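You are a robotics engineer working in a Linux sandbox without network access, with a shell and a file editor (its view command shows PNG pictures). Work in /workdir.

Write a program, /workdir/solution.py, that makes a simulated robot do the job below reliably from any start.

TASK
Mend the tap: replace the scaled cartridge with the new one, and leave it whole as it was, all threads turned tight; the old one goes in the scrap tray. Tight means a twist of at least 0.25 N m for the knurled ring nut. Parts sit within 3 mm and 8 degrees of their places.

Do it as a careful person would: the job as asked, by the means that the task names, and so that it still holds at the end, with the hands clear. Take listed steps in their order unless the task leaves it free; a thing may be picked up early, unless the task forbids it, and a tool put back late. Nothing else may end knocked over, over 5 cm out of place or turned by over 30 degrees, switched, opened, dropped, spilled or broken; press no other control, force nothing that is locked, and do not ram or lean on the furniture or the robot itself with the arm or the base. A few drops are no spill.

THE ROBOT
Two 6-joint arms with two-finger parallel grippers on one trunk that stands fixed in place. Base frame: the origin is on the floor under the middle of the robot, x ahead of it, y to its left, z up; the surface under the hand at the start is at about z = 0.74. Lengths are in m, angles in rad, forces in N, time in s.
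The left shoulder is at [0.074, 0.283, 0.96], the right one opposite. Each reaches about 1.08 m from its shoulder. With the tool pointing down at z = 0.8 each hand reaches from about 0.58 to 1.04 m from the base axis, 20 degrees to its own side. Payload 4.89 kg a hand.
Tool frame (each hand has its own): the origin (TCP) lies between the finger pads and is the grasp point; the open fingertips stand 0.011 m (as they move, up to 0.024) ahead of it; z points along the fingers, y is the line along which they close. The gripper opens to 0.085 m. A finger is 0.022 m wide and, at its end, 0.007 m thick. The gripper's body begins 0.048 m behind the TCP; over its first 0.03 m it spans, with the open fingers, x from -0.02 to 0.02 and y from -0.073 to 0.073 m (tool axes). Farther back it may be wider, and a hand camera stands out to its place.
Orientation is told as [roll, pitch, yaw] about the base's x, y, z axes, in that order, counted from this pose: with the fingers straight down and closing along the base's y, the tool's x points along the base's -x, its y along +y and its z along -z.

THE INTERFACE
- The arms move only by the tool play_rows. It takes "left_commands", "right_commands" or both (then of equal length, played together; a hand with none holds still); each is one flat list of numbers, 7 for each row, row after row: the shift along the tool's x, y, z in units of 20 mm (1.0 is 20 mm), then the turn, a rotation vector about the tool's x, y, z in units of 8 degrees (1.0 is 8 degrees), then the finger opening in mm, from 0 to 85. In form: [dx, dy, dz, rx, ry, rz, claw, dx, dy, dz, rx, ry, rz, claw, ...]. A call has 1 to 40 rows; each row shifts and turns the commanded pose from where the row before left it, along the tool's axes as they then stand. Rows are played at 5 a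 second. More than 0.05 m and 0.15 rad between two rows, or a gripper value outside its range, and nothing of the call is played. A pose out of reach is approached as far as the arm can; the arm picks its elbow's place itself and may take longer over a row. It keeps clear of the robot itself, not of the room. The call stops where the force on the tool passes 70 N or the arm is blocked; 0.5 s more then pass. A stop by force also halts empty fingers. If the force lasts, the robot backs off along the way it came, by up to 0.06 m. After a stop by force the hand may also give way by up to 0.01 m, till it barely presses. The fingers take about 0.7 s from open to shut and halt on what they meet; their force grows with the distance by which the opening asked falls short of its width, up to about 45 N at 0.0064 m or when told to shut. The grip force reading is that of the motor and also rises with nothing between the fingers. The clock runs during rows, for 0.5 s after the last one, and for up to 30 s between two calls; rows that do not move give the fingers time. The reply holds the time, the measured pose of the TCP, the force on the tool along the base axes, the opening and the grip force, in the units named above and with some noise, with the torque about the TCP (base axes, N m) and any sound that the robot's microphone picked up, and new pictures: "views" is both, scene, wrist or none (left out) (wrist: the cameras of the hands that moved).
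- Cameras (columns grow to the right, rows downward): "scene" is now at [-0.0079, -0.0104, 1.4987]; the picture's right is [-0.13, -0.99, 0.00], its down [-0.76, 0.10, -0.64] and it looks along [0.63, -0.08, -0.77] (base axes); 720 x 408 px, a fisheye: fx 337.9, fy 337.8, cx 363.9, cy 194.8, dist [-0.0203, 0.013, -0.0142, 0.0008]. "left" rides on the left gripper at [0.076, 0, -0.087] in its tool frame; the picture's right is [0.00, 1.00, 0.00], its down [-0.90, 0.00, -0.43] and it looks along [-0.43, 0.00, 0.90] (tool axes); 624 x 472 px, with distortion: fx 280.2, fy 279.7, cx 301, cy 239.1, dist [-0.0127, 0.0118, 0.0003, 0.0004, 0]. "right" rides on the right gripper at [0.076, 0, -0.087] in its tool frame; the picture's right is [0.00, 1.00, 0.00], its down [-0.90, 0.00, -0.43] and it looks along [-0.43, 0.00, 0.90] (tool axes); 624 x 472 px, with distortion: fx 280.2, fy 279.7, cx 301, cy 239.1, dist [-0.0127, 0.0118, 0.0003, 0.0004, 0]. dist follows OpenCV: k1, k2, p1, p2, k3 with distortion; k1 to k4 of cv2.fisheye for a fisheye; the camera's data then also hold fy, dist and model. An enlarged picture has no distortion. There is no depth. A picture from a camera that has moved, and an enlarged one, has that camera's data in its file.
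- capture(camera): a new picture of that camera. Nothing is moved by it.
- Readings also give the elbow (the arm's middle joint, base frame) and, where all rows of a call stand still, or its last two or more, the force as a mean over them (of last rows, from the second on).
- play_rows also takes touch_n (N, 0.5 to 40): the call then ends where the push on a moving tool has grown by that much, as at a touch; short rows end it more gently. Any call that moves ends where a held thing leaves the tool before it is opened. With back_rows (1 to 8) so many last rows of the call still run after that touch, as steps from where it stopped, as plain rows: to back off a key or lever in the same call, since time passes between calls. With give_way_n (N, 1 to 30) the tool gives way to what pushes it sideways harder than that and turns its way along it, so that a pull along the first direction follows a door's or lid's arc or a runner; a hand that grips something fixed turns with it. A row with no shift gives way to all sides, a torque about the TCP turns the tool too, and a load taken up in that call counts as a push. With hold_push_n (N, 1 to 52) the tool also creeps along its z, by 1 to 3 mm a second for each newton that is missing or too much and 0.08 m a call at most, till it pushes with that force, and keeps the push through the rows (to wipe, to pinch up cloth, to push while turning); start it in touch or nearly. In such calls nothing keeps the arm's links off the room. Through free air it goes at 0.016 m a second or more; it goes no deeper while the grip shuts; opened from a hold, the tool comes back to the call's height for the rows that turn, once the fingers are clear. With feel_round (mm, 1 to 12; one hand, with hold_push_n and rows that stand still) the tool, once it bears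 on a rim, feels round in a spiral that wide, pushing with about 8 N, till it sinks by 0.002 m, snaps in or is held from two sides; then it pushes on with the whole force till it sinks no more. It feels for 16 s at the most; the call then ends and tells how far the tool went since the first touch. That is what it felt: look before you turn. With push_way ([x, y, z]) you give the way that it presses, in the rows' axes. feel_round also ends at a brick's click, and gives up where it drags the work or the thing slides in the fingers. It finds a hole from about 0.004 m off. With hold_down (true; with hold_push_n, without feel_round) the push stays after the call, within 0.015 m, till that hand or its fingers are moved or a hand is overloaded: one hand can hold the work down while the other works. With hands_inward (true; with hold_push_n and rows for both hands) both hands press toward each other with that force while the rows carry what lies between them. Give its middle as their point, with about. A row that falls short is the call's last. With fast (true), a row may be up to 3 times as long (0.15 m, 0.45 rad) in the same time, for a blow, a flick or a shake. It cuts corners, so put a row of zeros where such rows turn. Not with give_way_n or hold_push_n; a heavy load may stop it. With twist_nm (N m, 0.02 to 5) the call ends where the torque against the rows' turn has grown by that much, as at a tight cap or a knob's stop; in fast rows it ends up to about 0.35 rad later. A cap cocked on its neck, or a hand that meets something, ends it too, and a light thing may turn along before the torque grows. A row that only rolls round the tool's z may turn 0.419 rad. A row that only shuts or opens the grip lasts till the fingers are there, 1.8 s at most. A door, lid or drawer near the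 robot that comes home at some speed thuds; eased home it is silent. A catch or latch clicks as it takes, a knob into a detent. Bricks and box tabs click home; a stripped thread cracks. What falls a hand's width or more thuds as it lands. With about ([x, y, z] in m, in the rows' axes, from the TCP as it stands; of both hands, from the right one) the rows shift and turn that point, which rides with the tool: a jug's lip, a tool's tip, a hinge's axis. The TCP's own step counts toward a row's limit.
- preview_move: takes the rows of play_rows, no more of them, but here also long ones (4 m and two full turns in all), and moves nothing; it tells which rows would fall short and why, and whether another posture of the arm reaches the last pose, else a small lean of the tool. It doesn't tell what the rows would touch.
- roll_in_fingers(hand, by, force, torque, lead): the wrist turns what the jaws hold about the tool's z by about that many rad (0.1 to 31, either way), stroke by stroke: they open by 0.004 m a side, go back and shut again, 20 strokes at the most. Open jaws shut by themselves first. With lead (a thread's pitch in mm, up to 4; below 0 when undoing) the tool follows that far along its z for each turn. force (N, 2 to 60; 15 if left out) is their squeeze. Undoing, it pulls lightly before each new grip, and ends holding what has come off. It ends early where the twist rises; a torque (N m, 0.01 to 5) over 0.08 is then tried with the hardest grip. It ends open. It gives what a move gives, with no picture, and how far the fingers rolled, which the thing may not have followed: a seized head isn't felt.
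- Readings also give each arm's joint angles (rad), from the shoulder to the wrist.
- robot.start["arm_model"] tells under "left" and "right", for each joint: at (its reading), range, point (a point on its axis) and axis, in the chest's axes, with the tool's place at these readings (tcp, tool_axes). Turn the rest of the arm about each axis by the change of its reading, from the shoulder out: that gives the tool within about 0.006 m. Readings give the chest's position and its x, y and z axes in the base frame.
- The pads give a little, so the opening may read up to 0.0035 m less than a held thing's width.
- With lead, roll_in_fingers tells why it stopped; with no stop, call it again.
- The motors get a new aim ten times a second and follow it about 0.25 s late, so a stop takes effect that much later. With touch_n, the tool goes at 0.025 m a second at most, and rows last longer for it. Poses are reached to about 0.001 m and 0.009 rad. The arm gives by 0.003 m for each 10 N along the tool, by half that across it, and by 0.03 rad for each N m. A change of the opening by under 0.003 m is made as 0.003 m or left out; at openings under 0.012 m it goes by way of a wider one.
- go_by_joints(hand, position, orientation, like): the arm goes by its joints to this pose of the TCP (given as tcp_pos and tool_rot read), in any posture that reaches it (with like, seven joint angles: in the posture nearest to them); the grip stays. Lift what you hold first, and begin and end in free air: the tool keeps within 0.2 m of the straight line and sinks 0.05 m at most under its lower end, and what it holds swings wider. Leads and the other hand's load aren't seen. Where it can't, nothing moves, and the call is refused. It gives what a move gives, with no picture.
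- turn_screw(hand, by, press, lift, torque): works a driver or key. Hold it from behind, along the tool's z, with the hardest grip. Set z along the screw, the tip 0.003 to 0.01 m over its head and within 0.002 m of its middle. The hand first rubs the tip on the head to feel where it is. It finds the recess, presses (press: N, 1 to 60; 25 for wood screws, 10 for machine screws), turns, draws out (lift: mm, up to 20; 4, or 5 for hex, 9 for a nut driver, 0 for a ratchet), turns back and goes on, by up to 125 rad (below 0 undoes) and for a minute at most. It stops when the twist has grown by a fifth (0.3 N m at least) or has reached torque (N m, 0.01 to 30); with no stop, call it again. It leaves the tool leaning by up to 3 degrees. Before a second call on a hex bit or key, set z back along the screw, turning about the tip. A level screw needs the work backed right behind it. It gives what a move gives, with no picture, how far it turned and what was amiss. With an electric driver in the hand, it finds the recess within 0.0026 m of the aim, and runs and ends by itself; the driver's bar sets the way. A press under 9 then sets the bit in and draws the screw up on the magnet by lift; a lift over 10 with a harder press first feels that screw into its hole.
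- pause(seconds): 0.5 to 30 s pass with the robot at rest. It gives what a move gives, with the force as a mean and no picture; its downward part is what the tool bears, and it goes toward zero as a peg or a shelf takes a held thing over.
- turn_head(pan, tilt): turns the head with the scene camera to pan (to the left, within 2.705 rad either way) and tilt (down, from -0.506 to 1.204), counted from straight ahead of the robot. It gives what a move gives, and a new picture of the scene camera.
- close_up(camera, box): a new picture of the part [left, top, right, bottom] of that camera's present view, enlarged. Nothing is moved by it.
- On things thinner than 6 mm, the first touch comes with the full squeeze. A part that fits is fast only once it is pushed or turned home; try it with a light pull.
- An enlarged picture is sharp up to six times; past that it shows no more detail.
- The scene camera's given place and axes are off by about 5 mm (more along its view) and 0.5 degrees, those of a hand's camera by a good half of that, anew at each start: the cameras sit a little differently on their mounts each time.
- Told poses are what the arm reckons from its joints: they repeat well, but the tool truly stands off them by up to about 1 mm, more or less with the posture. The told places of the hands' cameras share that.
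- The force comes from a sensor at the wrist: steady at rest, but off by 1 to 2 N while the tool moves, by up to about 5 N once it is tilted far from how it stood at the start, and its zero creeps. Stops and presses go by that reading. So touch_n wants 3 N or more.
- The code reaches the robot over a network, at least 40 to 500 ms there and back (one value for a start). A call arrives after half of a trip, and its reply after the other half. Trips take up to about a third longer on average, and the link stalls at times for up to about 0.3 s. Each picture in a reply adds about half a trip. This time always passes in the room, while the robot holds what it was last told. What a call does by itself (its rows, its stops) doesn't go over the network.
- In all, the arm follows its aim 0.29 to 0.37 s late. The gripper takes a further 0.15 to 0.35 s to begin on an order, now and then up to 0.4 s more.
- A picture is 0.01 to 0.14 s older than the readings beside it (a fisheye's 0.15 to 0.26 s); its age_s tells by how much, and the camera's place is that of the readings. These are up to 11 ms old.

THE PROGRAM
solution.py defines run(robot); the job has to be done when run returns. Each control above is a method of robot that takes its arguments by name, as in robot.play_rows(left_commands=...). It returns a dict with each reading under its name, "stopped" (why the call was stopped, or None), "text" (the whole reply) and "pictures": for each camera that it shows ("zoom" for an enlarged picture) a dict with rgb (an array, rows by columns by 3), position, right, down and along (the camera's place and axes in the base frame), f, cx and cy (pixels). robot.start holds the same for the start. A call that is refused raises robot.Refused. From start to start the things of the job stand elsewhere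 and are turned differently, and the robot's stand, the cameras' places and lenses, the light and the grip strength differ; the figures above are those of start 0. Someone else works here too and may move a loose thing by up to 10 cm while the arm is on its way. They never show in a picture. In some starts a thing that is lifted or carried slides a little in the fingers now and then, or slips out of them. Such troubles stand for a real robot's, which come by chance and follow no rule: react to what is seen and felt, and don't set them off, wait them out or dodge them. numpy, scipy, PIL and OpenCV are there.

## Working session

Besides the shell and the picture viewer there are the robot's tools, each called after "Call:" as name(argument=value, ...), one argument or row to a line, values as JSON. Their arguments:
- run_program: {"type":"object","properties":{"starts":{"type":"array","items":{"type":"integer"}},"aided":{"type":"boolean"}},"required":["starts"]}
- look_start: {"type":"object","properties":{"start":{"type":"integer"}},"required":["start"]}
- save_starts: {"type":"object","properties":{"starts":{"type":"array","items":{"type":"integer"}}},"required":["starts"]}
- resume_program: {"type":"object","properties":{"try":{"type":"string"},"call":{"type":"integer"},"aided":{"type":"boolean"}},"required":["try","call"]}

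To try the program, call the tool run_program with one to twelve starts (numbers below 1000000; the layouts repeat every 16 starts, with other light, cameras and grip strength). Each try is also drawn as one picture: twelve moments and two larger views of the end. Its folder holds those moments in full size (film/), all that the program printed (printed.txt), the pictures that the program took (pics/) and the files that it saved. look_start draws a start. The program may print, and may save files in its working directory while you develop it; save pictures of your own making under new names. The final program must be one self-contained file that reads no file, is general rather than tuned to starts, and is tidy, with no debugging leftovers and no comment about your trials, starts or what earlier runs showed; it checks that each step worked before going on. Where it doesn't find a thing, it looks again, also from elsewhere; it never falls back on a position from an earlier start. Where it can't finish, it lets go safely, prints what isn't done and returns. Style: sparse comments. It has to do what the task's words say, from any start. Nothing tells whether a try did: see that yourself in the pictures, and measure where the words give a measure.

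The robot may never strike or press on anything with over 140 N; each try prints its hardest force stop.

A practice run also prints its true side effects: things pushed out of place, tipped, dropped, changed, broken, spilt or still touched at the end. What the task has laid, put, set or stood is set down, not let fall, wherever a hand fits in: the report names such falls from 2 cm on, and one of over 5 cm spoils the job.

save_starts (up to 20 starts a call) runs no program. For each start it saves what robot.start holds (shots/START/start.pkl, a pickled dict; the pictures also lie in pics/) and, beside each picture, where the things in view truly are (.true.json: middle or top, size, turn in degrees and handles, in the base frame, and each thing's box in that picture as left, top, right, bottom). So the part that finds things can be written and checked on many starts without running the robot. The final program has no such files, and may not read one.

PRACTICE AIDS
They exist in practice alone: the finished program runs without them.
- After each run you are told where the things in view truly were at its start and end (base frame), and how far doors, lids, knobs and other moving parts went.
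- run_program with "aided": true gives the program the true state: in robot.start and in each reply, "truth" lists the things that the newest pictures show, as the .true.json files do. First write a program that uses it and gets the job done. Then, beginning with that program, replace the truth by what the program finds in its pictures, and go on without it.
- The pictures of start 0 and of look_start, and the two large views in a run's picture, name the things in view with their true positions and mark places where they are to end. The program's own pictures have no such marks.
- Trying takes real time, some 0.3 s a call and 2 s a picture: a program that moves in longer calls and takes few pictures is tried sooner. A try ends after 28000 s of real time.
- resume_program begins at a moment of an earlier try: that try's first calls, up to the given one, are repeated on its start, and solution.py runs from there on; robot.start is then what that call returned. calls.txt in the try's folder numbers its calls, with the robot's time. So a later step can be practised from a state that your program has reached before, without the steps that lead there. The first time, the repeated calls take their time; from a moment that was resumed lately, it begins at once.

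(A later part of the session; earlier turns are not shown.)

View /workdir/tmp/m1.png

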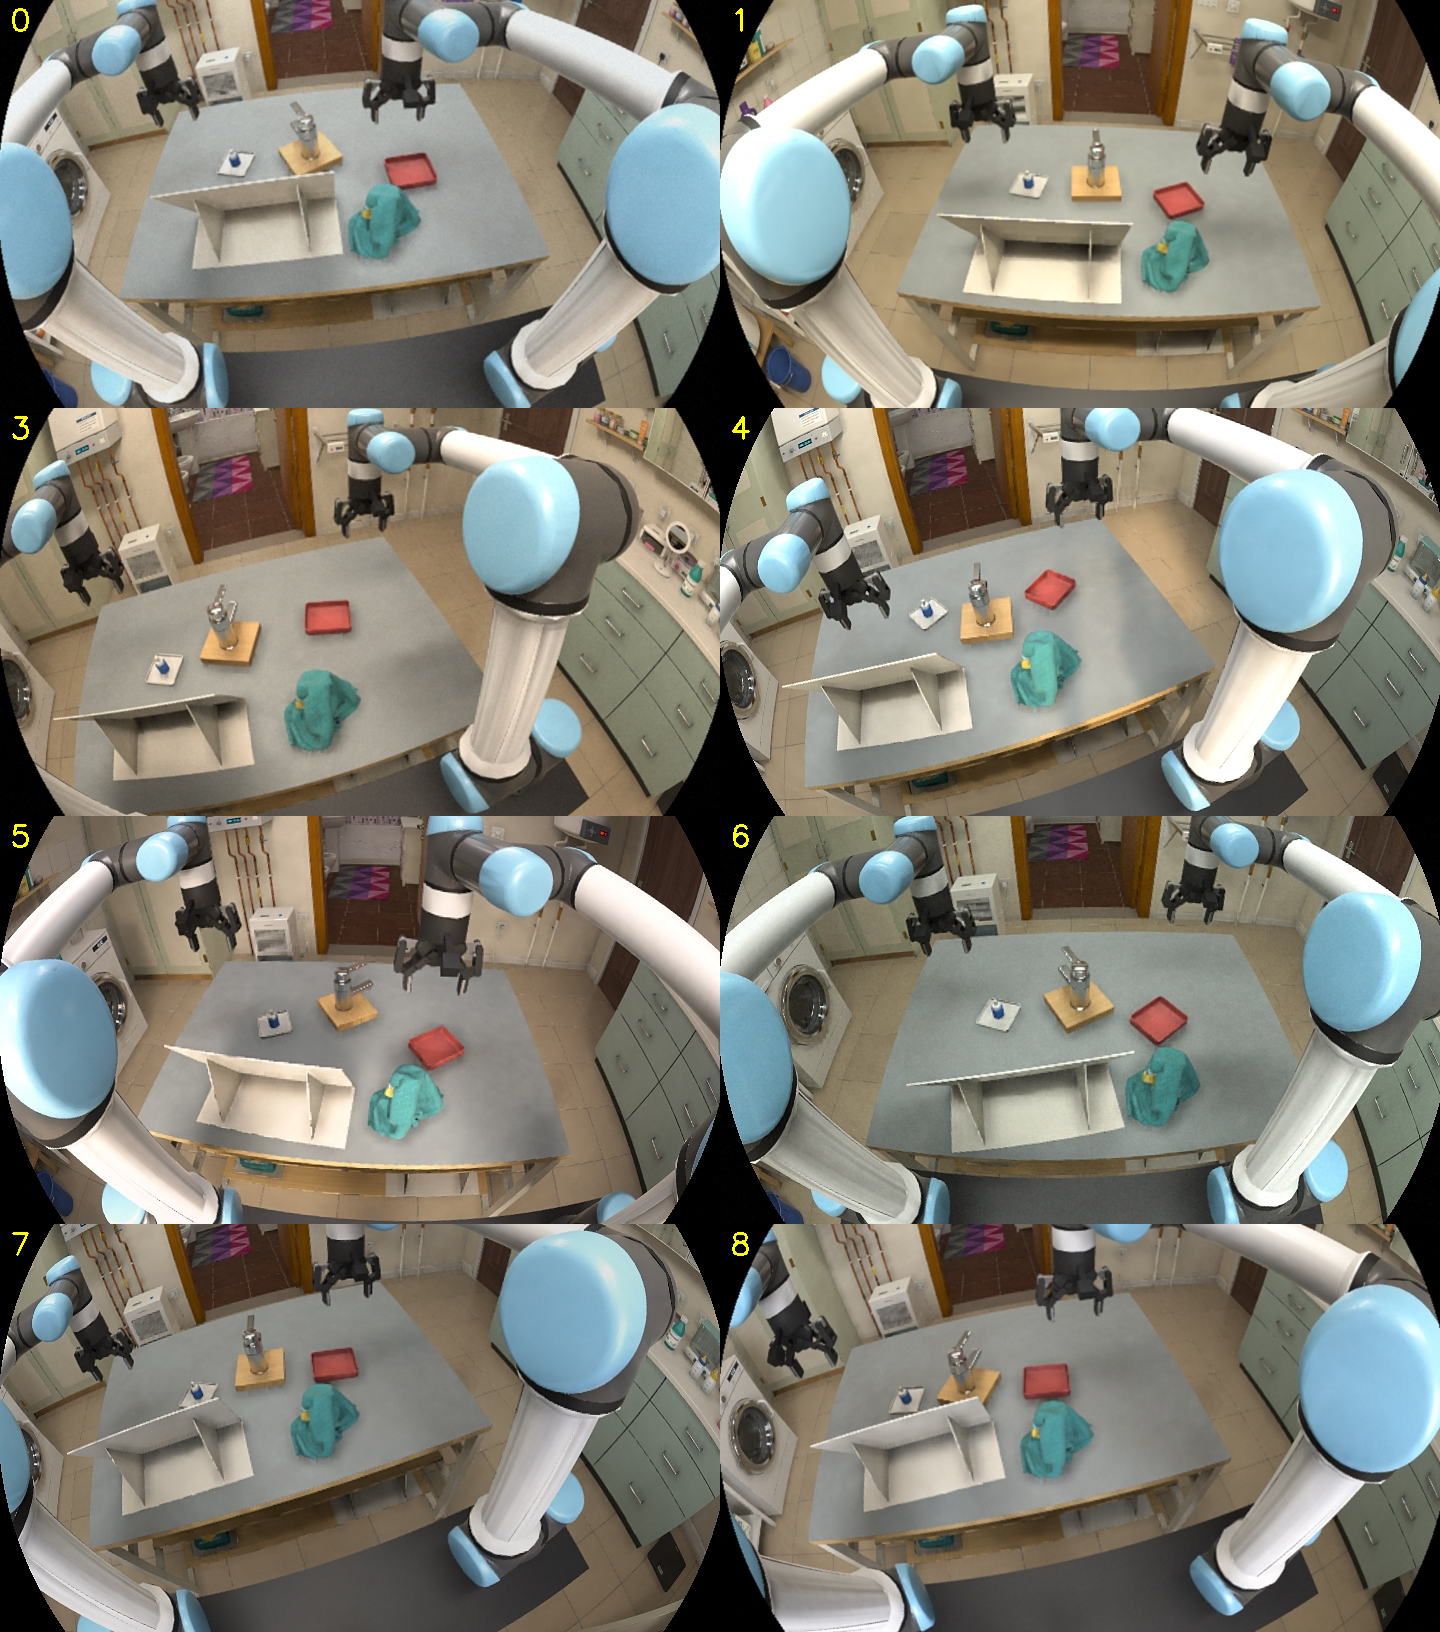

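View /workdir/tmp/m2.png

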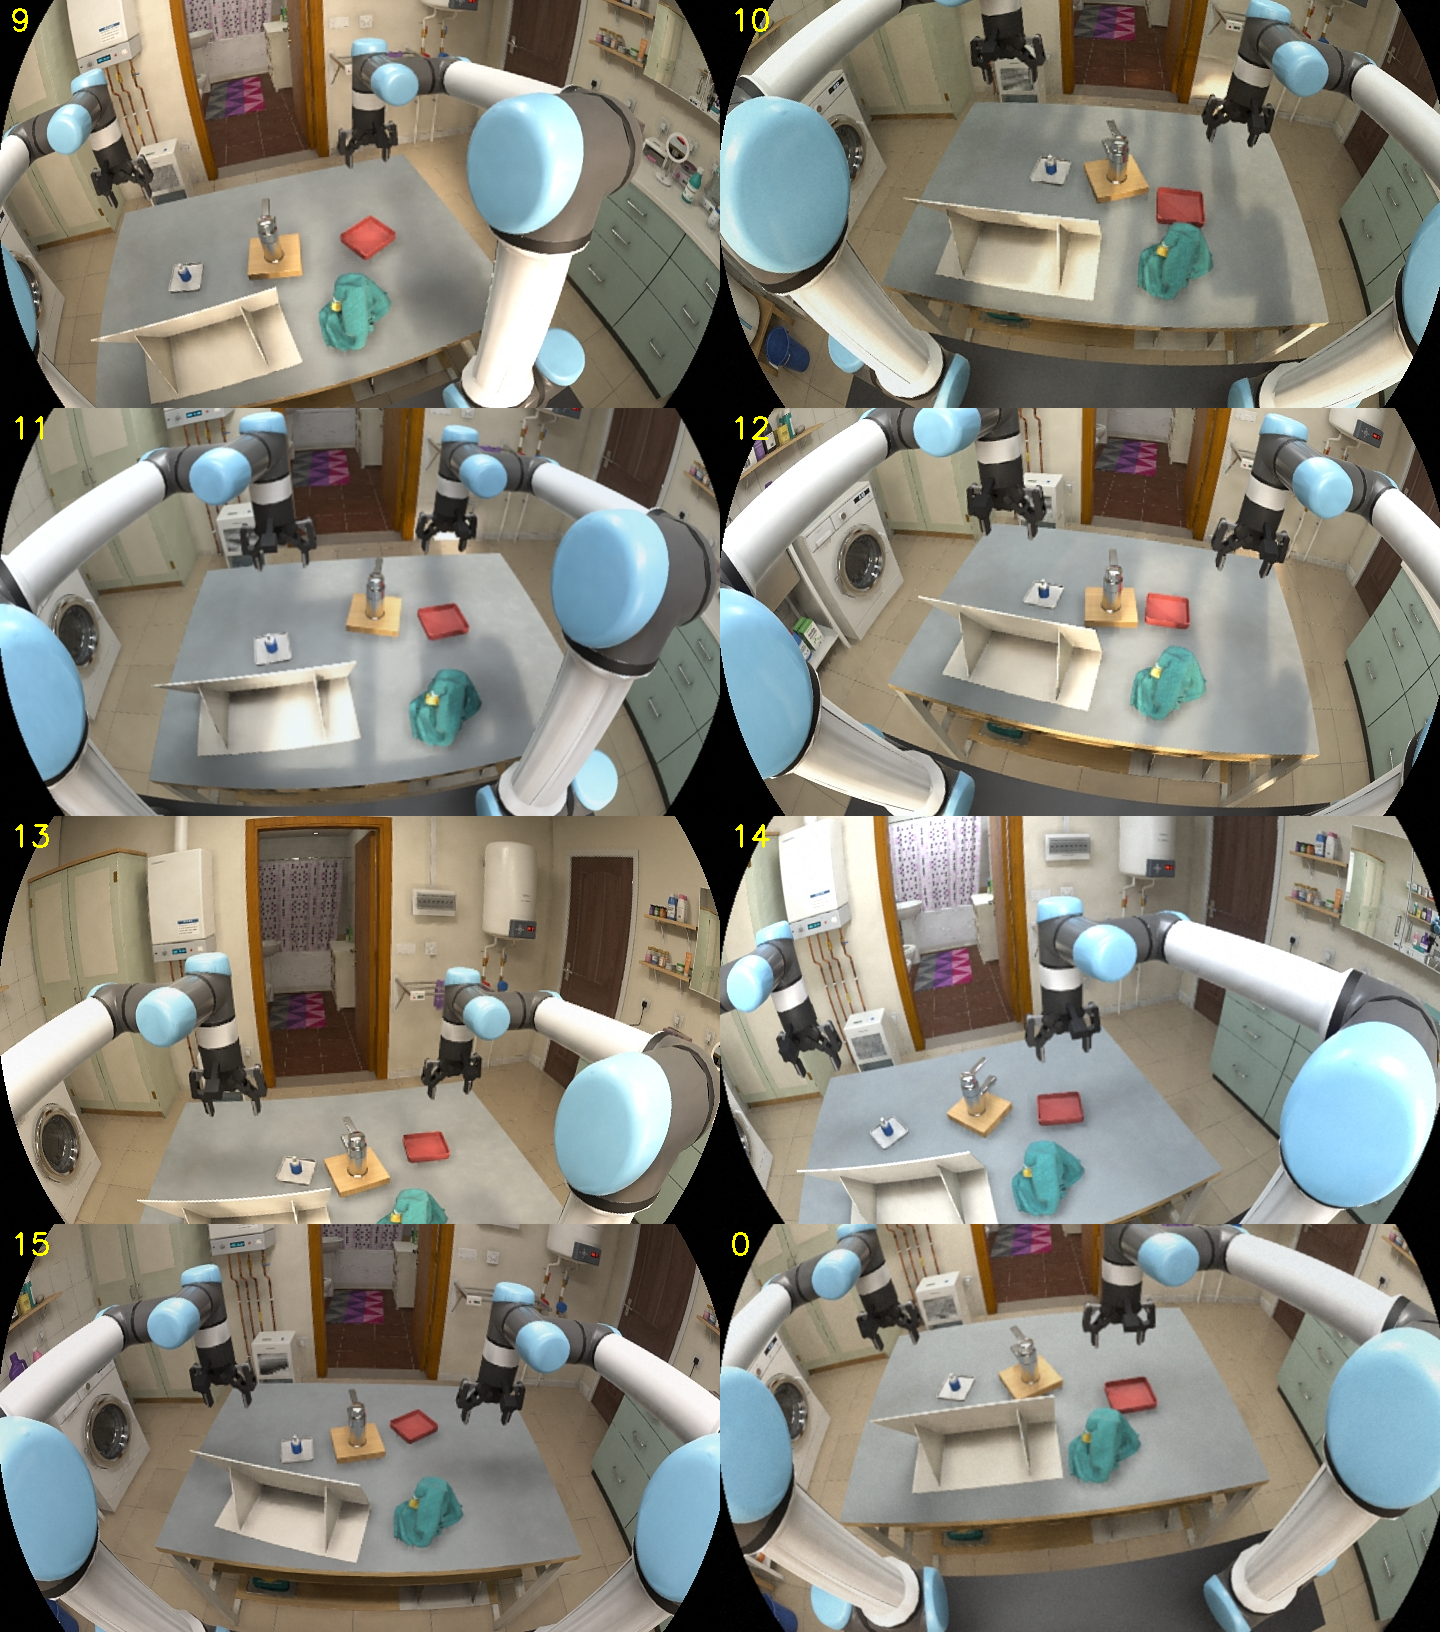

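```bash
cd /workdir; mkdir -p dev; cat > dev/lib0.py <<'EOF'
import numpy as np, cv2, pickle
from scipy.spatial.transform import Rotation as Rot
R0 = np.diag([-1.0, 1.0, -1.0])
def Rz(a): return Rot.from_euler('z', a).as_matrix()
def rpy2R(r): return Rot.from_euler('xyz', r).as_matrix() @ R0
def R2rpy(R): return Rot.from_matrix(R @ R0).as_euler('xyz')
def down(yaw, pitch=0.0): return Rz(yaw) @ Rot.from_euler('y', pitch).as_matrix() @ R0
np.set_printoptions(precision=4, suppress=True, linewidth=200)
class Arm:
    def __init__(s, robot, hand):
        s.robot, s.hand = robot, hand
        s.take(robot.start); s.claw = 85
    def take(s, r):
        h = s.hand
        s.r = r
        s.p = np.array(r[h+'_tcp_pos']); s.R = rpy2R(r[h+'_tool_rot']); s.rpy=np.array(r[h+'_tool_rot'])
        s.F = np.array(r[h+'_wrist_force']); s.M = np.array(r[h+'_moment'])
        s.open = r[h+'_opening']; s.gf = r[h+'_gripper_force']; s.q = np.array(r[h+'_joint angles'])
        return r
    def show(s, tag=''):
        print(f"[{s.r['time_s']:.1f}] {tag} p={s.p} rpy={s.rpy} F={s.F} M={s.M} o={s.open} gf={s.gf} q7={s.q[6]} stop={s.r['stopped']}")
    def play(s, rows, **kw):
        flat = [float(v) for r in rows for v in r]
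        return s.take(s.robot.play_rows(**{s.hand+'_commands': flat}, **kw))
    def rows_to(s, p, R, step=0.04, astep=0.14, p0=None, R0_=None):
        p0 = s.p if p0 is None else p0; Ra = s.R if R0_ is None else R0_
        p = np.array(p, float)
        rv = Rot.from_matrix(Ra.T @ R).as_rotvec()
        n = max(1, int(np.ceil(max(np.linalg.norm(p-p0)/step, np.linalg.norm(rv)/astep))))
        rows = []; Rc = Ra
        for i in range(n):
            rows.append(list(Rc.T @ (p-p0)/n/0.02) + list(np.degrees(rv/n)/8) + [s.claw])
            Rc = Rc @ Rot.from_rotvec(rv/n).as_matrix()
        return rows
    def move(s, p, R=None, step=0.04, astep=0.14, claw=None, **kw):
        if claw is not None: s.claw = claw
        rows = s.rows_to(p, s.R if R is None else R, step, astep)
        for i in range(0, len(rows), 40):
            r = s.play(rows[i:i+40], **kw)
            if r['stopped']: break
        return r
    def grip(s, mm, n=1):
        s.claw = mm
        return s.play([[0]*6+[mm]]*n)
    def cam_pose(s, target, dist, yaw, pitch, off=0.0):
        R = down(yaw, pitch)
        a = np.radians(25.5) - off
        along = R @ np.array([-np.sin(a), 0, np.cos(a)])
        c = np.array(target) - dist*along
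        return c - R @ np.array([0.076, 0, -0.087]), R
def project(pic, P):
    d = np.asarray(P, float) - pic['position']
    z = d @ pic['along']
    return np.stack([pic['cx'] + pic['f']*(d @ pic['right'])/z, pic['cy'] + pic['f']*(d @ pic['down'])/z], -1)
def zoom(robot, cam, pic, P, size):
    u, v = project(pic, P)
    h = pic['f']*size/np.linalg.norm(np.array(P)-pic['position'])/2
    box = [int(max(0,u-h*1.32)), int(max(0,v-h)), int(min(624,u+h*1.32)), int(min(472,v+h))]
    return robot.close_up(camera=cam, box=box)['pictures']['zoom']
def truth(r, name):
    t = r.get('truth')
    if isinstance(t, dict): t = t.get('things')
    for x in t or []:
        if x['name'] == name: return x
EOF
cat dev/lib0.py > solution.py; cat >> solution.py <<'EOF'
def run(robot):
    print(robot.start['truth'])
    L = Arm(robot, 'left'); Rr = Arm(robot, 'right')
    dome = np.array(truth(robot.start, 'chrome dome')['centre'])
    cart = np.array(truth(robot.start, 'new cartridge')['centre'])
    leaf = np.array(truth(robot.start, 'leaflet')['centre'])
    L.move([0.8, 0.3, 1.1], down(0)); L.show()
    L.move([0.8, 0.25, 1.1], down(1.5)); L.show()
    L.move([0.8, 0.25, 1.1], down(2.9)); L.show()
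    t = leaf + [0.04, 0, 0]
    p, R = L.cam_pose(t, 0.36, 2.9, -0.35, 0.25)
    print(p)
    r = L.move(p, R); L.show(); print(r['text'])
    r = robot.capture(camera='left'); print(r['text'], r.keys()); pic = r['pictures']['left']
    z = zoom(robot, 'left', pic, t, 0.36)
    print({k: (v if k != 'rgb' else v.shape) for k, v in z.items()})
    for dy in (-0.11, 0.11):
        zoom(robot, 'left', pic, t + [0, dy, 0.03], 0.18)
        zoom(robot, 'left', pic, t + [0.02, dy, -0.06], 0.18)
    L.move([0.8, 0.25, 1.1], down(1.5)); L.show()
    for yaw, pitch, dist in ((1.5, 0, 0.2), (0, 0, 0.17), (-1.5, -0.5, 0.2)):
        p, R = L.cam_pose(cart, dist, yaw, pitch)
        L.move(p, R); L.show()
        pic = robot.capture(camera='left')['pictures']['left']
        zoom(robot, 'left', pic, cart, 0.09)
    L.move([0.8, 0.25, 1.05], down(-1.2)); L.show()
    for yaw, pitch, dist in ((-1.12, -0.8, 0.22), (-1.12, 0, 0.22)):
        p, R = L.cam_pose(dome, dist, yaw, pitch)
        L.move(p, R); L.show()
        pic = robot.capture(camera='left')['pictures']['left']
        zoom(robot, 'left', pic, dome, 0.16)
EOF
```

```text
(no output)
```

Call:
run_program(
  starts=[0],
  aided=true,
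)

```text
start 0: the program ran to its end; ended at 28 s after 27 calls; force stops 0; side effects: none; picture: runs/003_start0/film.png
truly, at the start (base frame, m): mixer tap middle [0.794, 0.075, 0.802], turned 116.0 degrees; new cartridge middle [0.794, 0.323, 0.776], turned 74.0 degrees; chrome dome middle [0.773, 0.065, 0.871], turned 116.0 degrees; tap lever middle [0.802, 0.079, 0.906], turned 116.0 degrees; tap scrap top [0.671, -0.234, 0.744], turned 95.0 degrees; small teal t-shirt middle [0.497, -0.121, 0.777], its own corners (two of the hem, then the upper outer ends) [[0.427, -0.122, 0.742], [0.481, -0.123, 0.741], [0.524, -0.216, 0.741], [0.437, -0.04, 0.745]], the middle of its top edge [0.588, -0.128, 0.741], 20% lying open; leaflet middle [0.511, 0.208, 0.873], turned 92.0 degrees; scrap tray middle [0.671, -0.234, 0.754], turned 95.0 degrees; white spares dish middle [0.793, 0.323, 0.746], turned 74.0 degrees
truly, at the end (base frame, m): mixer tap middle [0.794, 0.075, 0.802], turned 116.0 degrees; new cartridge middle [0.794, 0.323, 0.776], turned 74.0 degrees; chrome dome middle [0.773, 0.065, 0.871], turned 116.0 degrees; tap lever middle [0.802, 0.079, 0.906], turned 116.0 degrees; tap scrap top [0.671, -0.234, 0.744], turned 95.0 degrees; small teal t-shirt middle [0.497, -0.121, 0.777], its own corners (two of the hem, then the upper outer ends) [[0.427, -0.122, 0.742], [0.481, -0.123, 0.741], [0.524, -0.216, 0.741], [0.437, -0.04, 0.745]], the middle of its top edge [0.588, -0.128, 0.741], 20% lying open; leaflet middle [0.511, 0.208, 0.873], turned 92.0 degrees; white spares dish middle [0.793, 0.323, 0.746], turned 74.0 degrees; scrap tray middle [0.671, -0.234, 0.754], turned 95.0 degrees
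7=-0.019 stop=None
[4.8]  p=[0.7999 0.2507 1.1008] rpy=[ 0.002 -0.003  1.503] F=[0.2 0.8 0. ] M=[-0.11  0.03  0.  ] o=0.0853 gf=0.1 q7=1.55 stop=None
[7.6]  p=[0.7999 0.2492 1.1002] rpy=[0.004 0.005 2.897] F=[ 0.3 -0.1  0.6] M=[0.   0.05 0.  ] o=0.0853 gf=0.0 q7=2.946 stop=None
[0.6339 0.1876 1.1252]
[9.3]  p=[0.6342 0.1899 1.1246] rpy=[ 0.009 -0.344  2.885] F=[-0.2  0.1  1. ] M=[-0.02 -0.06 -0.01] o=0.0853 gf=0.1 q7=3.061 stop=None
time_s: 9.3
left_tcp_pos: [0.6342, 0.1899, 1.1246]
left_tool_rot: [0.009, -0.344, 2.885]
left_wrist_force: [-0.2, 0.1, 1.0]
left_moment: [-0.02, -0.06, -0.01]
left_opening: 0.0853
left_gripper_force: 0.1
left_joint angles: [0.171, 0.501, 0.0, 0.934, 1.091, 1.59, 3.061]
left_elbow: [0.2599, 0.3781, 1.3331]
right_tcp_pos: [0.5401, -0.1467, 1.0724]
right_tool_rot: [0.002, 0.0, 0.0]
right_wrist_force: [0.3, 0.1, 0.4]
right_moment: [-0.01, 0.05, 0.02]
right_opening: 0.0853
right_gripper_force: 0.1
right_joint angles: [0.272, 0.117, 0.0, 1.627, 1.745, 1.569, 0.271]
right_elbow: [0.1061, -0.3998, 1.3819]
left joints allow a turn about the tool's z of: [6.109, 0.0]
chest position: [-0.0001, -0.0, 0.9598]
chest axes: [[1.0, 0.0, 0.0], [0.0, 1.0, 0.0], [0.0, 0.0, 1.0]]
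head pan, tilt: [-0.133, 0.881]
taken dict_keys(['stopped', 'text', 'taken', 'truth', 'pictures'])
{'position': array([0.7323, 0.1656, 1.1809]), 'right': array([-0.2506, -0.9681,  0.0075]), 'down': array([-0.6781,  0.1809,  0.7124]), 'along': array([-0.691 ,  0.1734, -0.7017]), 'f': 467.1, 'cx': 310.5, 'cy': 355.7, 'age_s': 0.021, 'rgb': (471, 624, 3)}
[13.2]  p=[0.7992 0.25   1.1001] rpy=[ 0.002 -0.014  1.511] F=[-0.6  0.1  0.8] M=[-0.04 -0.08  0.01] o=0.0853 gf=0.1 q7=1.564 stop=None
[15.1]  p=[0.793  0.3128 0.8693] rpy=[0.003 0.    1.503] F=[ 0.6 -0.8  1.5] M=[0.11 0.09 0.02] o=0.0853 gf=0.0 q7=1.466 stop=None
[18.2]  p=[0.7966 0.3232 0.8426] rpy=[ 0.     0.001 -0.005] F=[-0.6 -0.1  0.5] M=[ 0.03 -0.09  0.01] o=0.0853 gf=0.0 q7=-0.056 stop=None
[21.6]  p=[0.79   0.3764 0.8533] rpy=[ 0.005 -0.504 -1.499] F=[ 1.6 -0.7  2.1] M=[ 0.2   0.22 -0.09] o=0.0853 gf=0.1 q7=-1.813 stop=None
[23.8]  p=[0.8004 0.2498 1.0502] rpy=[ 0.   0.  -1.2] F=[ 0.5 -0.5  0.5] M=[0.06 0.09 0.  ] o=0.0853 gf=0.0 q7=-1.154 stop=None
[25.7]  p=[0.7316 0.1491 0.9352] rpy=[ 0.003 -0.798 -1.122] F=[2.2 0.3 2.6] M=[ 0.2   0.35 -0.16] o=0.0853 gf=0.1 q7=-1.005 stop=None
[27.9]  p=[0.7648 0.0822 0.9828] rpy=[-0.002 -0.004 -1.123] F=[-0.3 -0.4  0. ] M=[ 0.05 -0.02  0.01] o=0.0853 gf=0.1 q7=-0.85 stop=None
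```

```bash
cd /workdir; ls runs/003_start0 runs/003_start0/pics; cat runs/003_start0/calls.txt | cut -c1-150; cat > dev/mont.py <<'EOF'
import sys, cv2, numpy as np, os
out, cols, scale = sys.argv[1], int(sys.argv[2]), float(sys.argv[3])
ims=[]
for f in sys.argv[4:]:
    im=cv2.imread(f)
    im=cv2.resize(im,None,fx=scale,fy=scale,interpolation=cv2.INTER_AREA if scale<1 else cv2.INTER_CUBIC)
    cv2.putText(im,os.path.basename(f)[:-4],(4,14),0,0.45,(0,0,255),1)
    ims.append(im)
H=max(i.shape[0] for i in ims); W=max(i.shape[1] for i in ims)
rows=(len(ims)+cols-1)//cols
M=np.zeros((rows*H,cols*W,3),np.uint8)
for k,i in enumerate(ims): M[k//cols*H:k//cols*H+i.shape[0],k%cols*W:k%cols*W+i.shape[1]]=i
cv2.imwrite(out,M)
EOF
python3 dev/mont.py tmp/m.png 2 1 $(ls runs/003_start0/pics/*.png | grep -v 000_ | head -6)
```

```text
runs/003_start0:
calls.txt
film
film.png
pics
printed.txt
solution.py

runs/003_start0/pics:
000_left.json
000_left.png
000_right.json
000_right.png
000_scene.json
000_scene.png
006_left.json
006_left.png
007_zoom.json
007_zoom.png
008_zoom.json
008_zoom.png
009_zoom.json
009_zoom.png
010_zoom.json
010_zoom.png
011_zoom.json
011_zoom.png
015_left.json
015_left.png
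016_zoom.json
016_zoom.png
019_left.json
019_left.png
020_zoom.json
020_zoom.png
022_left.json
022_left.png
023_zoom.json
023_zoom.png
027_left.json
027_left.png
028_zoom.json
028_zoom.png
030_left.json
030_left.png
031_zoom.json
031_zoom.png
1 1.9 s play_rows
2 4.8 s play_rows
3 7.6 s play_rows
4 9.3 s play_rows
5 9.4 s capture
6 9.5 s close_up
7 9.6 s close_up
8 9.7 s close_up
9 9.9 s close_up
10 10.0 s close_up
11 13.2 s play_rows
12 15.1 s play_rows
13 15.2 s capture
14 15.3 s close_up
15 18.2 s play_rows
16 18.3 s capture
17 18.4 s close_up
18 21.6 s play_rows
19 21.7 s capture
20 21.8 s close_up
21 23.8 s play_rows
22 25.7 s play_rows
23 25.8 s capture
24 25.9 s close_up
25 27.9 s play_rows
26 27.9 s capture
27 28.1 s close_up
```

View /workdir/tmp/m.png

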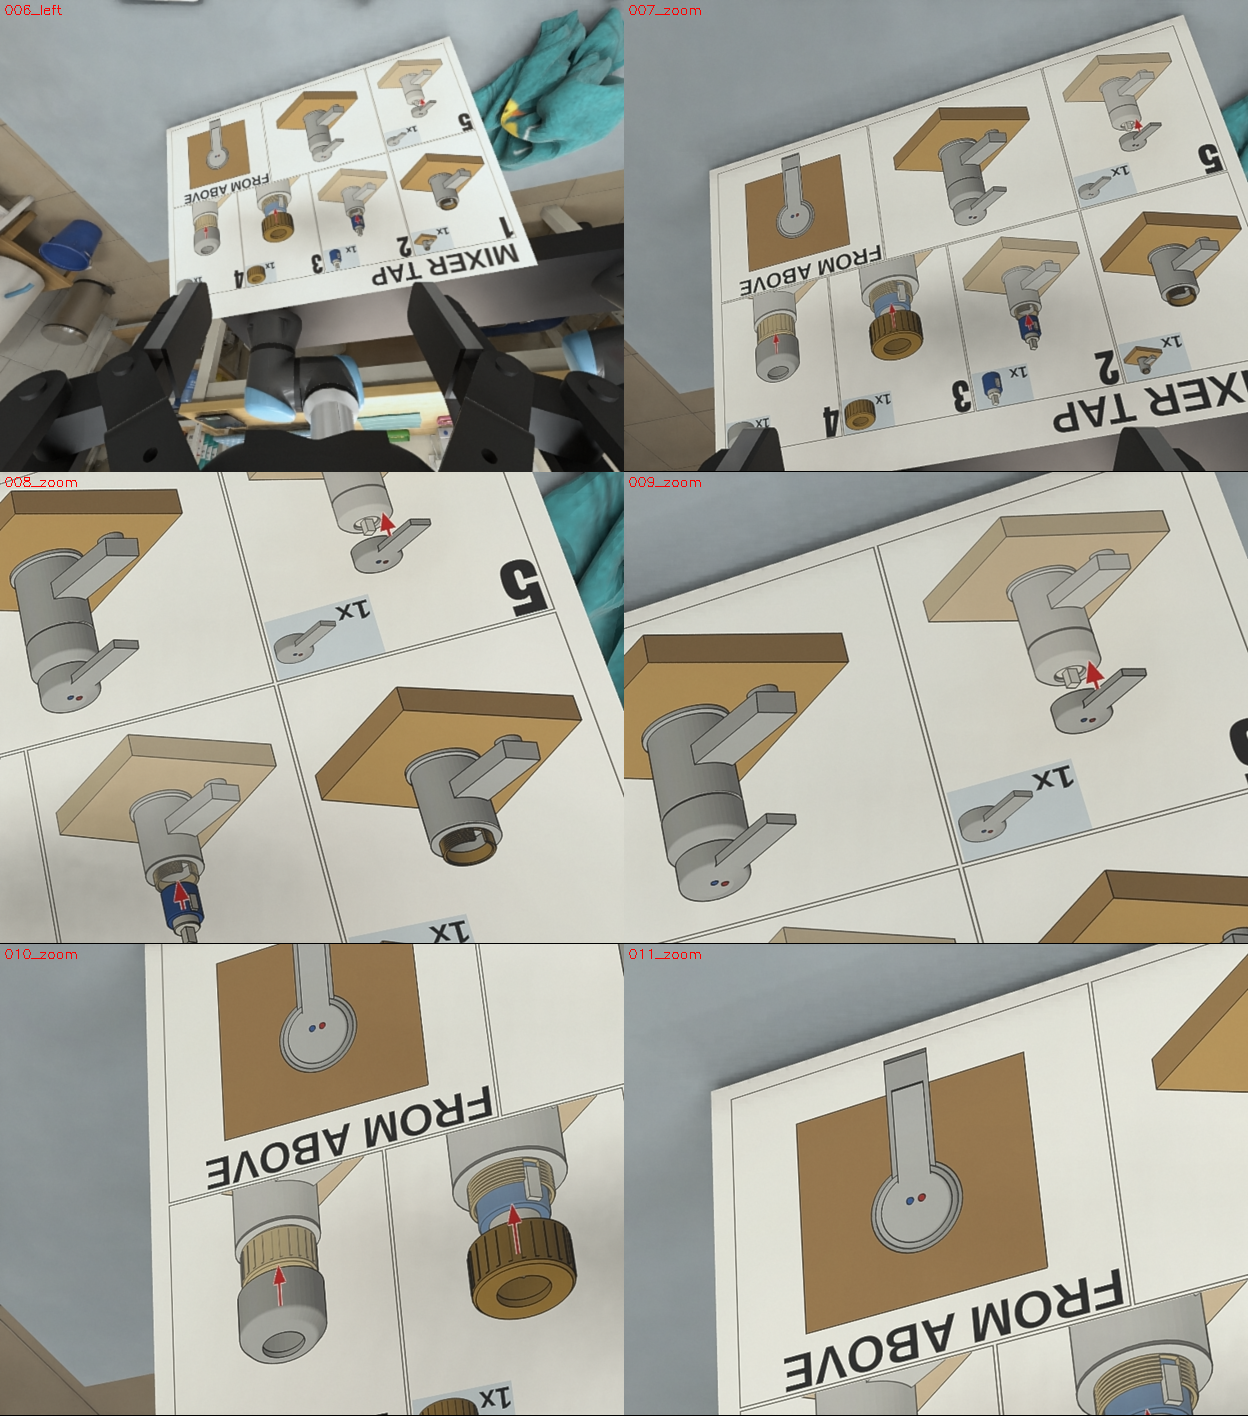

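```bash
cd /workdir; P=runs/003_start0/pics; python3 dev/mont.py tmp/m.png 2 1 $P/016_zoom.png $P/020_zoom.png $P/023_zoom.png $P/019_left.png $P/028_zoom.png $P/031_zoom.png; cat $P/016_zoom.json; head -c 2500 runs/003_start0/printed.txt
```

```text
{"position": [0.7886, 0.2375, 0.9567], "right": [-0.9976, 0.0682, 0.0029], "down": [0.0627, 0.9, 0.4314], "along": [0.0269, 0.4305, -0.9022], "f": 1035.7, "cx": 313.9, "cy": 241.5, "age_s": 0.036}[{'name': 'mixer tap', 'centre': [0.794, 0.075, 0.802], 'size': [0.16, 0.176, 0.125], 'yaw': 116.0, 'tilt': 0, 'foot_top_z': [0.74, 0.865]}, {'name': 'new cartridge', 'centre': [0.794, 0.323, 0.776], 'size': [0.035, 0.038, 0.064], 'yaw': 74.0, 'tilt': 0, 'foot_top_z': [0.744, 0.808]}, {'name': 'chrome dome', 'centre': [0.773, 0.065, 0.871], 'size': [0.055, 0.055, 0.037], 'yaw': 116.0, 'tilt': 0, 'foot_top_z': [0.852, 0.889]}, {'name': 'tap lever', 'centre': [0.802, 0.079, 0.906], 'size': [0.048, 0.111, 0.032], 'yaw': 116.0, 'tilt': 0, 'foot_top_z': [0.89, 0.922]}, {'name': 'tap scrap', 'top': [0.671, -0.234, 0.744], 'size': [0.134, 0.114], 'yaw': 95.0}, {'name': 'small teal t-shirt', 'centre': [0.497, -0.121, 0.777], 'corners': [[0.598, -0.147, 0.742], [0.493, -0.027, 0.747], [0.39, -0.099, 0.742], [0.493, -0.229, 0.748]], 'top_z': 0.865, 'own_corners': [[0.427, -0.122, 0.742], [0.481, -0.123, 0.741], [0.524, -0.216, 0.741], [0.437, -0.04, 0.745]], 'lies_open': 0.2, 'neck': [0.588, -0.128, 0.741]}, {'name': 'leaflet', 'centre': [0.511, 0.208, 0.873], 'size': [0.42, 0.193, 0.265], 'yaw': 92.0, 'tilt': 0, 'foot_top_z': [0.74, 1.005]}, {'name': 'scrap tray', 'centre': [0.671, -0.234, 0.754], 'size': [0.14, 0.12, 0.028], 'yaw': 95.0, 'tilt': 0, 'foot_top_z': [0.74, 0.768]}, {'name': 'white spares dish', 'centre': [0.793, 0.323, 0.746],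 'size': [0.11, 0.11, 0.012], 'yaw': 74.0, 'tilt': 0, 'foot_top_z': [0.74, 0.752]}]
[1.9]  p=[0.8001 0.2999 1.0992] rpy=[0.    0.003 0.   ] F=[-0.4 -0.7  0.1] M=[ 0.08 -0.06  0.  ] o=0.0853 gf=0.0 q7=-0.019 stop=None
[4.8]  p=[0.7999 0.2507 1.1008] rpy=[ 0.002 -0.003  1.503] F=[0.2 0.8 0. ] M=[-0.11  0.03  0.  ] o=0.0853 gf=0.1 q7=1.55 stop=None
[7.6]  p=[0.7999 0.2492 1.1002] rpy=[0.004 0.005 2.897] F=[ 0.3 -0.1  0.6] M=[0.   0.05 0.  ] o=0.0853 gf=0.0 q7=2.946 stop=None
[0.6339 0.1876 1.1252]
[9.3]  p=[0.6342 0.1899 1.1246] rpy=[ 0.009 -0.344  2.885] F=[-0.2  0.1  1. ] M=[-0.02 -0.06 -0.01] o=0.0853 gf=0.1 q7=3.061 stop=None
time_s: 9.3
left_tcp_pos: [0.6342, 0.1899, 1.1246]
left_tool_rot: [0.009, -0.344, 2.885]
left_wrist_force: [-0.2, 0.1, 1.0]
left_moment: [-0.02, -0.06, -0.01]
left_opening: 0.0853
left_gripper_force: 0.1
left_joint angles: [0.171, 0.501, 0.0, 0.934, 1.091, 1.59, 3.061]
left_elbow: [0.2599, 0.3781, 1.3331]
right_tcp_pos: [0.5401, -0.1467, 1.0724]
right_tool_rot: [0.002, 0.0, 0.0]
right_wrist_force: [0.3, 0.1, 0.4]
right_moment: [-0.01, 0.05, 0.02]
right_opening: 0.0853
right_gripper_force: 0.1
right_joint an
```

View /workdir/tmp/m.png

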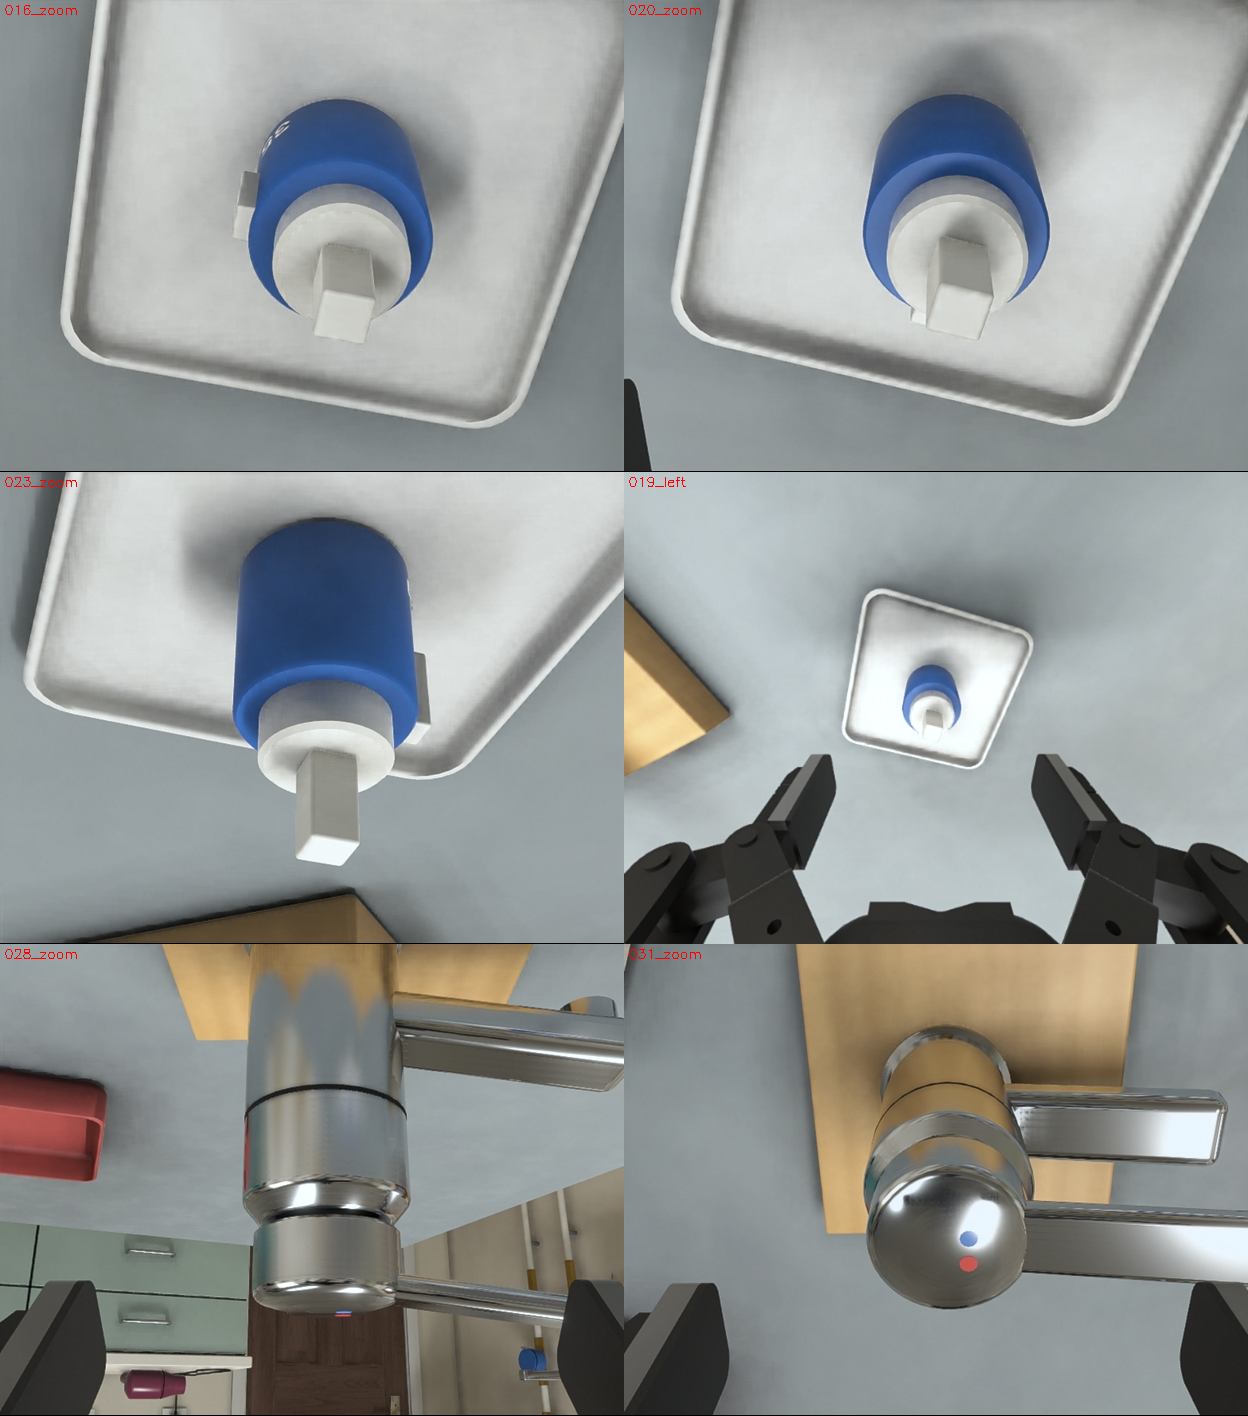

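```bash
cd /workdir; cat >> dev/lib0.py <<'EOF'
def tips(w): return 0.011 + np.sqrt(0.0575**2 - (0.037 - (0.085 - w)/2)**2) - 0.044
def snap(A, P, size):
    R = A.R; a = np.radians(25.5)
    pic = dict(position=A.p + R @ [0.076, 0, -0.087], right=R[:, 1], down=R @ [-np.cos(a), 0, -np.sin(a)], along=R @ [-np.sin(a), 0, np.cos(a)], f=280, cx=301, cy=239)
    return zoom(A.robot, A.hand, pic, P, size)
def tr(A):
    r = A.robot.capture(camera='scene')
    for t in r['truth']:
        if t['name'] not in ('small teal t-shirt', 'leaflet', 'scrap tray', 'white spares dish', 'tap scrap'): print('    ', t)
    return r
def at(xy, z): return np.array([xy[0], xy[1], z])
EOF
cat dev/lib0.py > solution.py; cat >> solution.py <<'EOF'
def run(robot):
    L = Arm(robot, 'left')
    ax = np.array(truth(robot.start, 'chrome dome')['centre'])[:2]
    yaw = np.radians(truth(robot.start, 'mixer tap')['yaw'] - 90)
    L.move(at(ax, 1.1), down(yaw)); L.show()
    L.move(at(ax, 0.96), down(yaw)); L.show()
    snap(L, at(ax, 0.91), 0.1)
    z = 0.892 + tips(0.048)
    L.move(at(ax, z), down(yaw), step=0.01, claw=65); L.show()
    L.grip(0); L.show('gripped')
    snap(L, at(ax, 0.9), 0.1)
    for i in range(8):
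        L.play([[0, 0, -0.05, 0, 0, 0, 0]]*2); L.show('pull')
    L.move(at(ax, 0.97), down(yaw), step=0.01); L.show(); print(L.r['text'])
    tr(L)
    snap(L, at(ax, 0.89), 0.1)
    robot.capture(camera='left')
EOF
```

```text
(no output)
```

Call:
run_program(
  starts=[0],
  aided=true,
)

```text
start 0: the program ran to its end; ended at 19 s after 18 calls; force stops 0; side effects: tap lever is still touched; picture: runs/004_start0/film.png
truly, at the start (base frame, m): mixer tap middle [0.794, 0.075, 0.802], turned 116.0 degrees; new cartridge middle [0.794, 0.323, 0.776], turned 74.0 degrees; chrome dome middle [0.773, 0.065, 0.871], turned 116.0 degrees; tap lever middle [0.802, 0.079, 0.906], turned 116.0 degrees; tap scrap top [0.671, -0.234, 0.744], turned 95.0 degrees; small teal t-shirt middle [0.497, -0.121, 0.777], its own corners (two of the hem, then the upper outer ends) [[0.427, -0.122, 0.742], [0.481, -0.123, 0.741], [0.524, -0.216, 0.741], [0.437, -0.04, 0.745]], the middle of its top edge [0.588, -0.128, 0.741], 20% lying open; leaflet middle [0.511, 0.208, 0.873], turned 92.0 degrees; scrap tray middle [0.671, -0.234, 0.754], turned 95.0 degrees; white spares dish middle [0.793, 0.323, 0.746], turned 74.0 degrees
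truly, at the end (base frame, m): mixer tap middle [0.794, 0.075, 0.802], turned 116.0 degrees; new cartridge middle [0.794, 0.323, 0.776], turned 74.0 degrees; knurled ring nut middle [0.773, 0.065, 0.867], turned 116.0 degrees; chrome dome middle [0.773, 0.065, 0.871], turned 116.0 degrees; tap lever middle [0.801, 0.08, 0.963], turned 116.0 degrees; scaled cartridge middle [0.775, 0.065, 0.872], turned 116.0 degrees; tap scrap top [0.671, -0.234, 0.744], turned 95.0 degrees; small teal t-shirt middle [0.497, -0.121, 0.777], its own corners (two of the hem, then the upper outer ends) [[0.427, -0.122, 0.742], [0.481, -0.123, 0.741], [0.524, -0.216, 0.741], [0.437, -0.04, 0.745]], the middle of its top edge [0.588, -0.128, 0.741], 20% lying open; leaflet middle [0.511, 0.208, 0.873], turned 92.0 degrees; white spares dish middle [0.793, 0.323, 0.746], turned 74.0 degrees; scrap tray middle [0.671, -0.234, 0.754], turned 95.0 degrees
ll p=[0.7732 0.0646 0.9136] rpy=[0.002 0.001 0.452] F=[ -0.1  -0.8 -10.1] M=[ 0.1  -0.01  0.02] o=0.0475 gf=44.4 q7=0.745 stop=None
[11.6] pull p=[0.7733 0.0647 0.9137] rpy=[0.002 0.001 0.452] F=[ -0.6  -0.4 -16.3] M=[ 0.05 -0.02  0.02] o=0.0475 gf=44.6 q7=0.745 stop=None
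[12.8] pull p=[0.7743 0.0643 0.9253] rpy=[-0.005 -0.003  0.452] F=[-1.1 -0.8  2.8] M=[-0.01  0.02  0.  ] o=0.0475 gf=45.0 q7=0.745 stop=None
[13.9] pull p=[0.7738 0.0645 0.9249] rpy=[-0.003 -0.002  0.454] F=[-0.9  0.2  2.9] M=[ 0.03 -0.02  0.01] o=0.0475 gf=44.8 q7=0.747 stop=None
[15.0] pull p=[0.7737 0.0645 0.925 ] rpy=[-0.003 -0.002  0.452] F=[-0.2 -0.2 -0.8] M=[0.03 0.   0.01] o=0.0475 gf=44.9 q7=0.745 stop=None
[16.1] pull p=[0.7736 0.0644 0.9272] rpy=[-0.003 -0.002  0.452] F=[ 0.1  0.  -0.9] M=[0.   0.04 0.  ] o=0.0475 gf=44.8 q7=0.745 stop=None
[17.2] pull p=[0.7736 0.0643 0.9293] rpy=[-0.003 -0.002  0.452] F=[-0.2 -0.4 -0.9] M=[ 0.06  0.   -0.02] o=0.0475 gf=44.5 q7=0.745 stop=None
[18.9]  p=[0.7725 0.0655 0.9701] rpy=[-0.003 -0.002  0.454] F=[ 0.3 -0.5 -1.3] M=[ 0.07  0.05 -0.02] o=0.0475 gf=45.0 q7=0.745 stop=None
time_s: 18.9
left_tcp_pos: [0.7725, 0.0655, 0.9701]
left_tool_rot: [-0.003, -0.002, 0.454]
left_wrist_force: [0.3, -0.5, -1.3]
left_moment: [0.07, 0.05, -0.02]
left_opening: 0.0475
left_gripper_force: 45.0
left_joint angles: [0.291, 0.768, 0.0, 0.939, 1.712, 1.569, 0.745]
left_elbow: [0.341, 0.3282, 1.265]
right_tcp_pos: [0.5404, -0.1468, 1.0724]
right_tool_rot: [0.002, 0.0, 0.0]
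right_wrist_force: [0.5, 0.4, 0.6]
right_moment: [-0.06, 0.07, 0.0]
right_opening: 0.0853
right_gripper_force: 0.1
right_joint angles: [0.272, 0.117, 0.0, 1.627, 1.745, 1.569, 0.271]
right_elbow: [0.1061, -0.3998, 1.3819]
left joints allow a turn about the tool's z of: [3.665, -2.269]
chest position: [-0.0001, -0.0, 0.9598]
chest axes: [[1.0, 0.0, 0.0], [0.0, 1.0, 0.0], [0.0, 0.0, 1.0]]
head pan, tilt: [-0.133, 0.881]
     {'name': 'mixer tap', 'centre': [0.794, 0.075, 0.802], 'size': [0.16, 0.176, 0.125], 'yaw': 116.0, 'tilt': 0, 'foot_top_z': [0.74, 0.865]}
     {'name': 'new cartridge', 'centre': [0.794, 0.323, 0.776], 'size': [0.035, 0.038, 0.064], 'yaw': 74.0, 'tilt': 0, 'foot_top_z': [0.744, 0.808]}
     {'name': 'chrome dome', 'centre': [0.773, 0.065, 0.871], 'size': [0.055, 0.055, 0.037], 'yaw': 116.0, 'tilt': 0, 'foot_top_z': [0.852, 0.889]}
     {'name': 'tap lever', 'centre': [0.801, 0.08, 0.963], 'size': [0.048, 0.111, 0.032], 'yaw': 116.0, 'tilt': 0, 'foot_top_z': [0.947, 0.979]}
```

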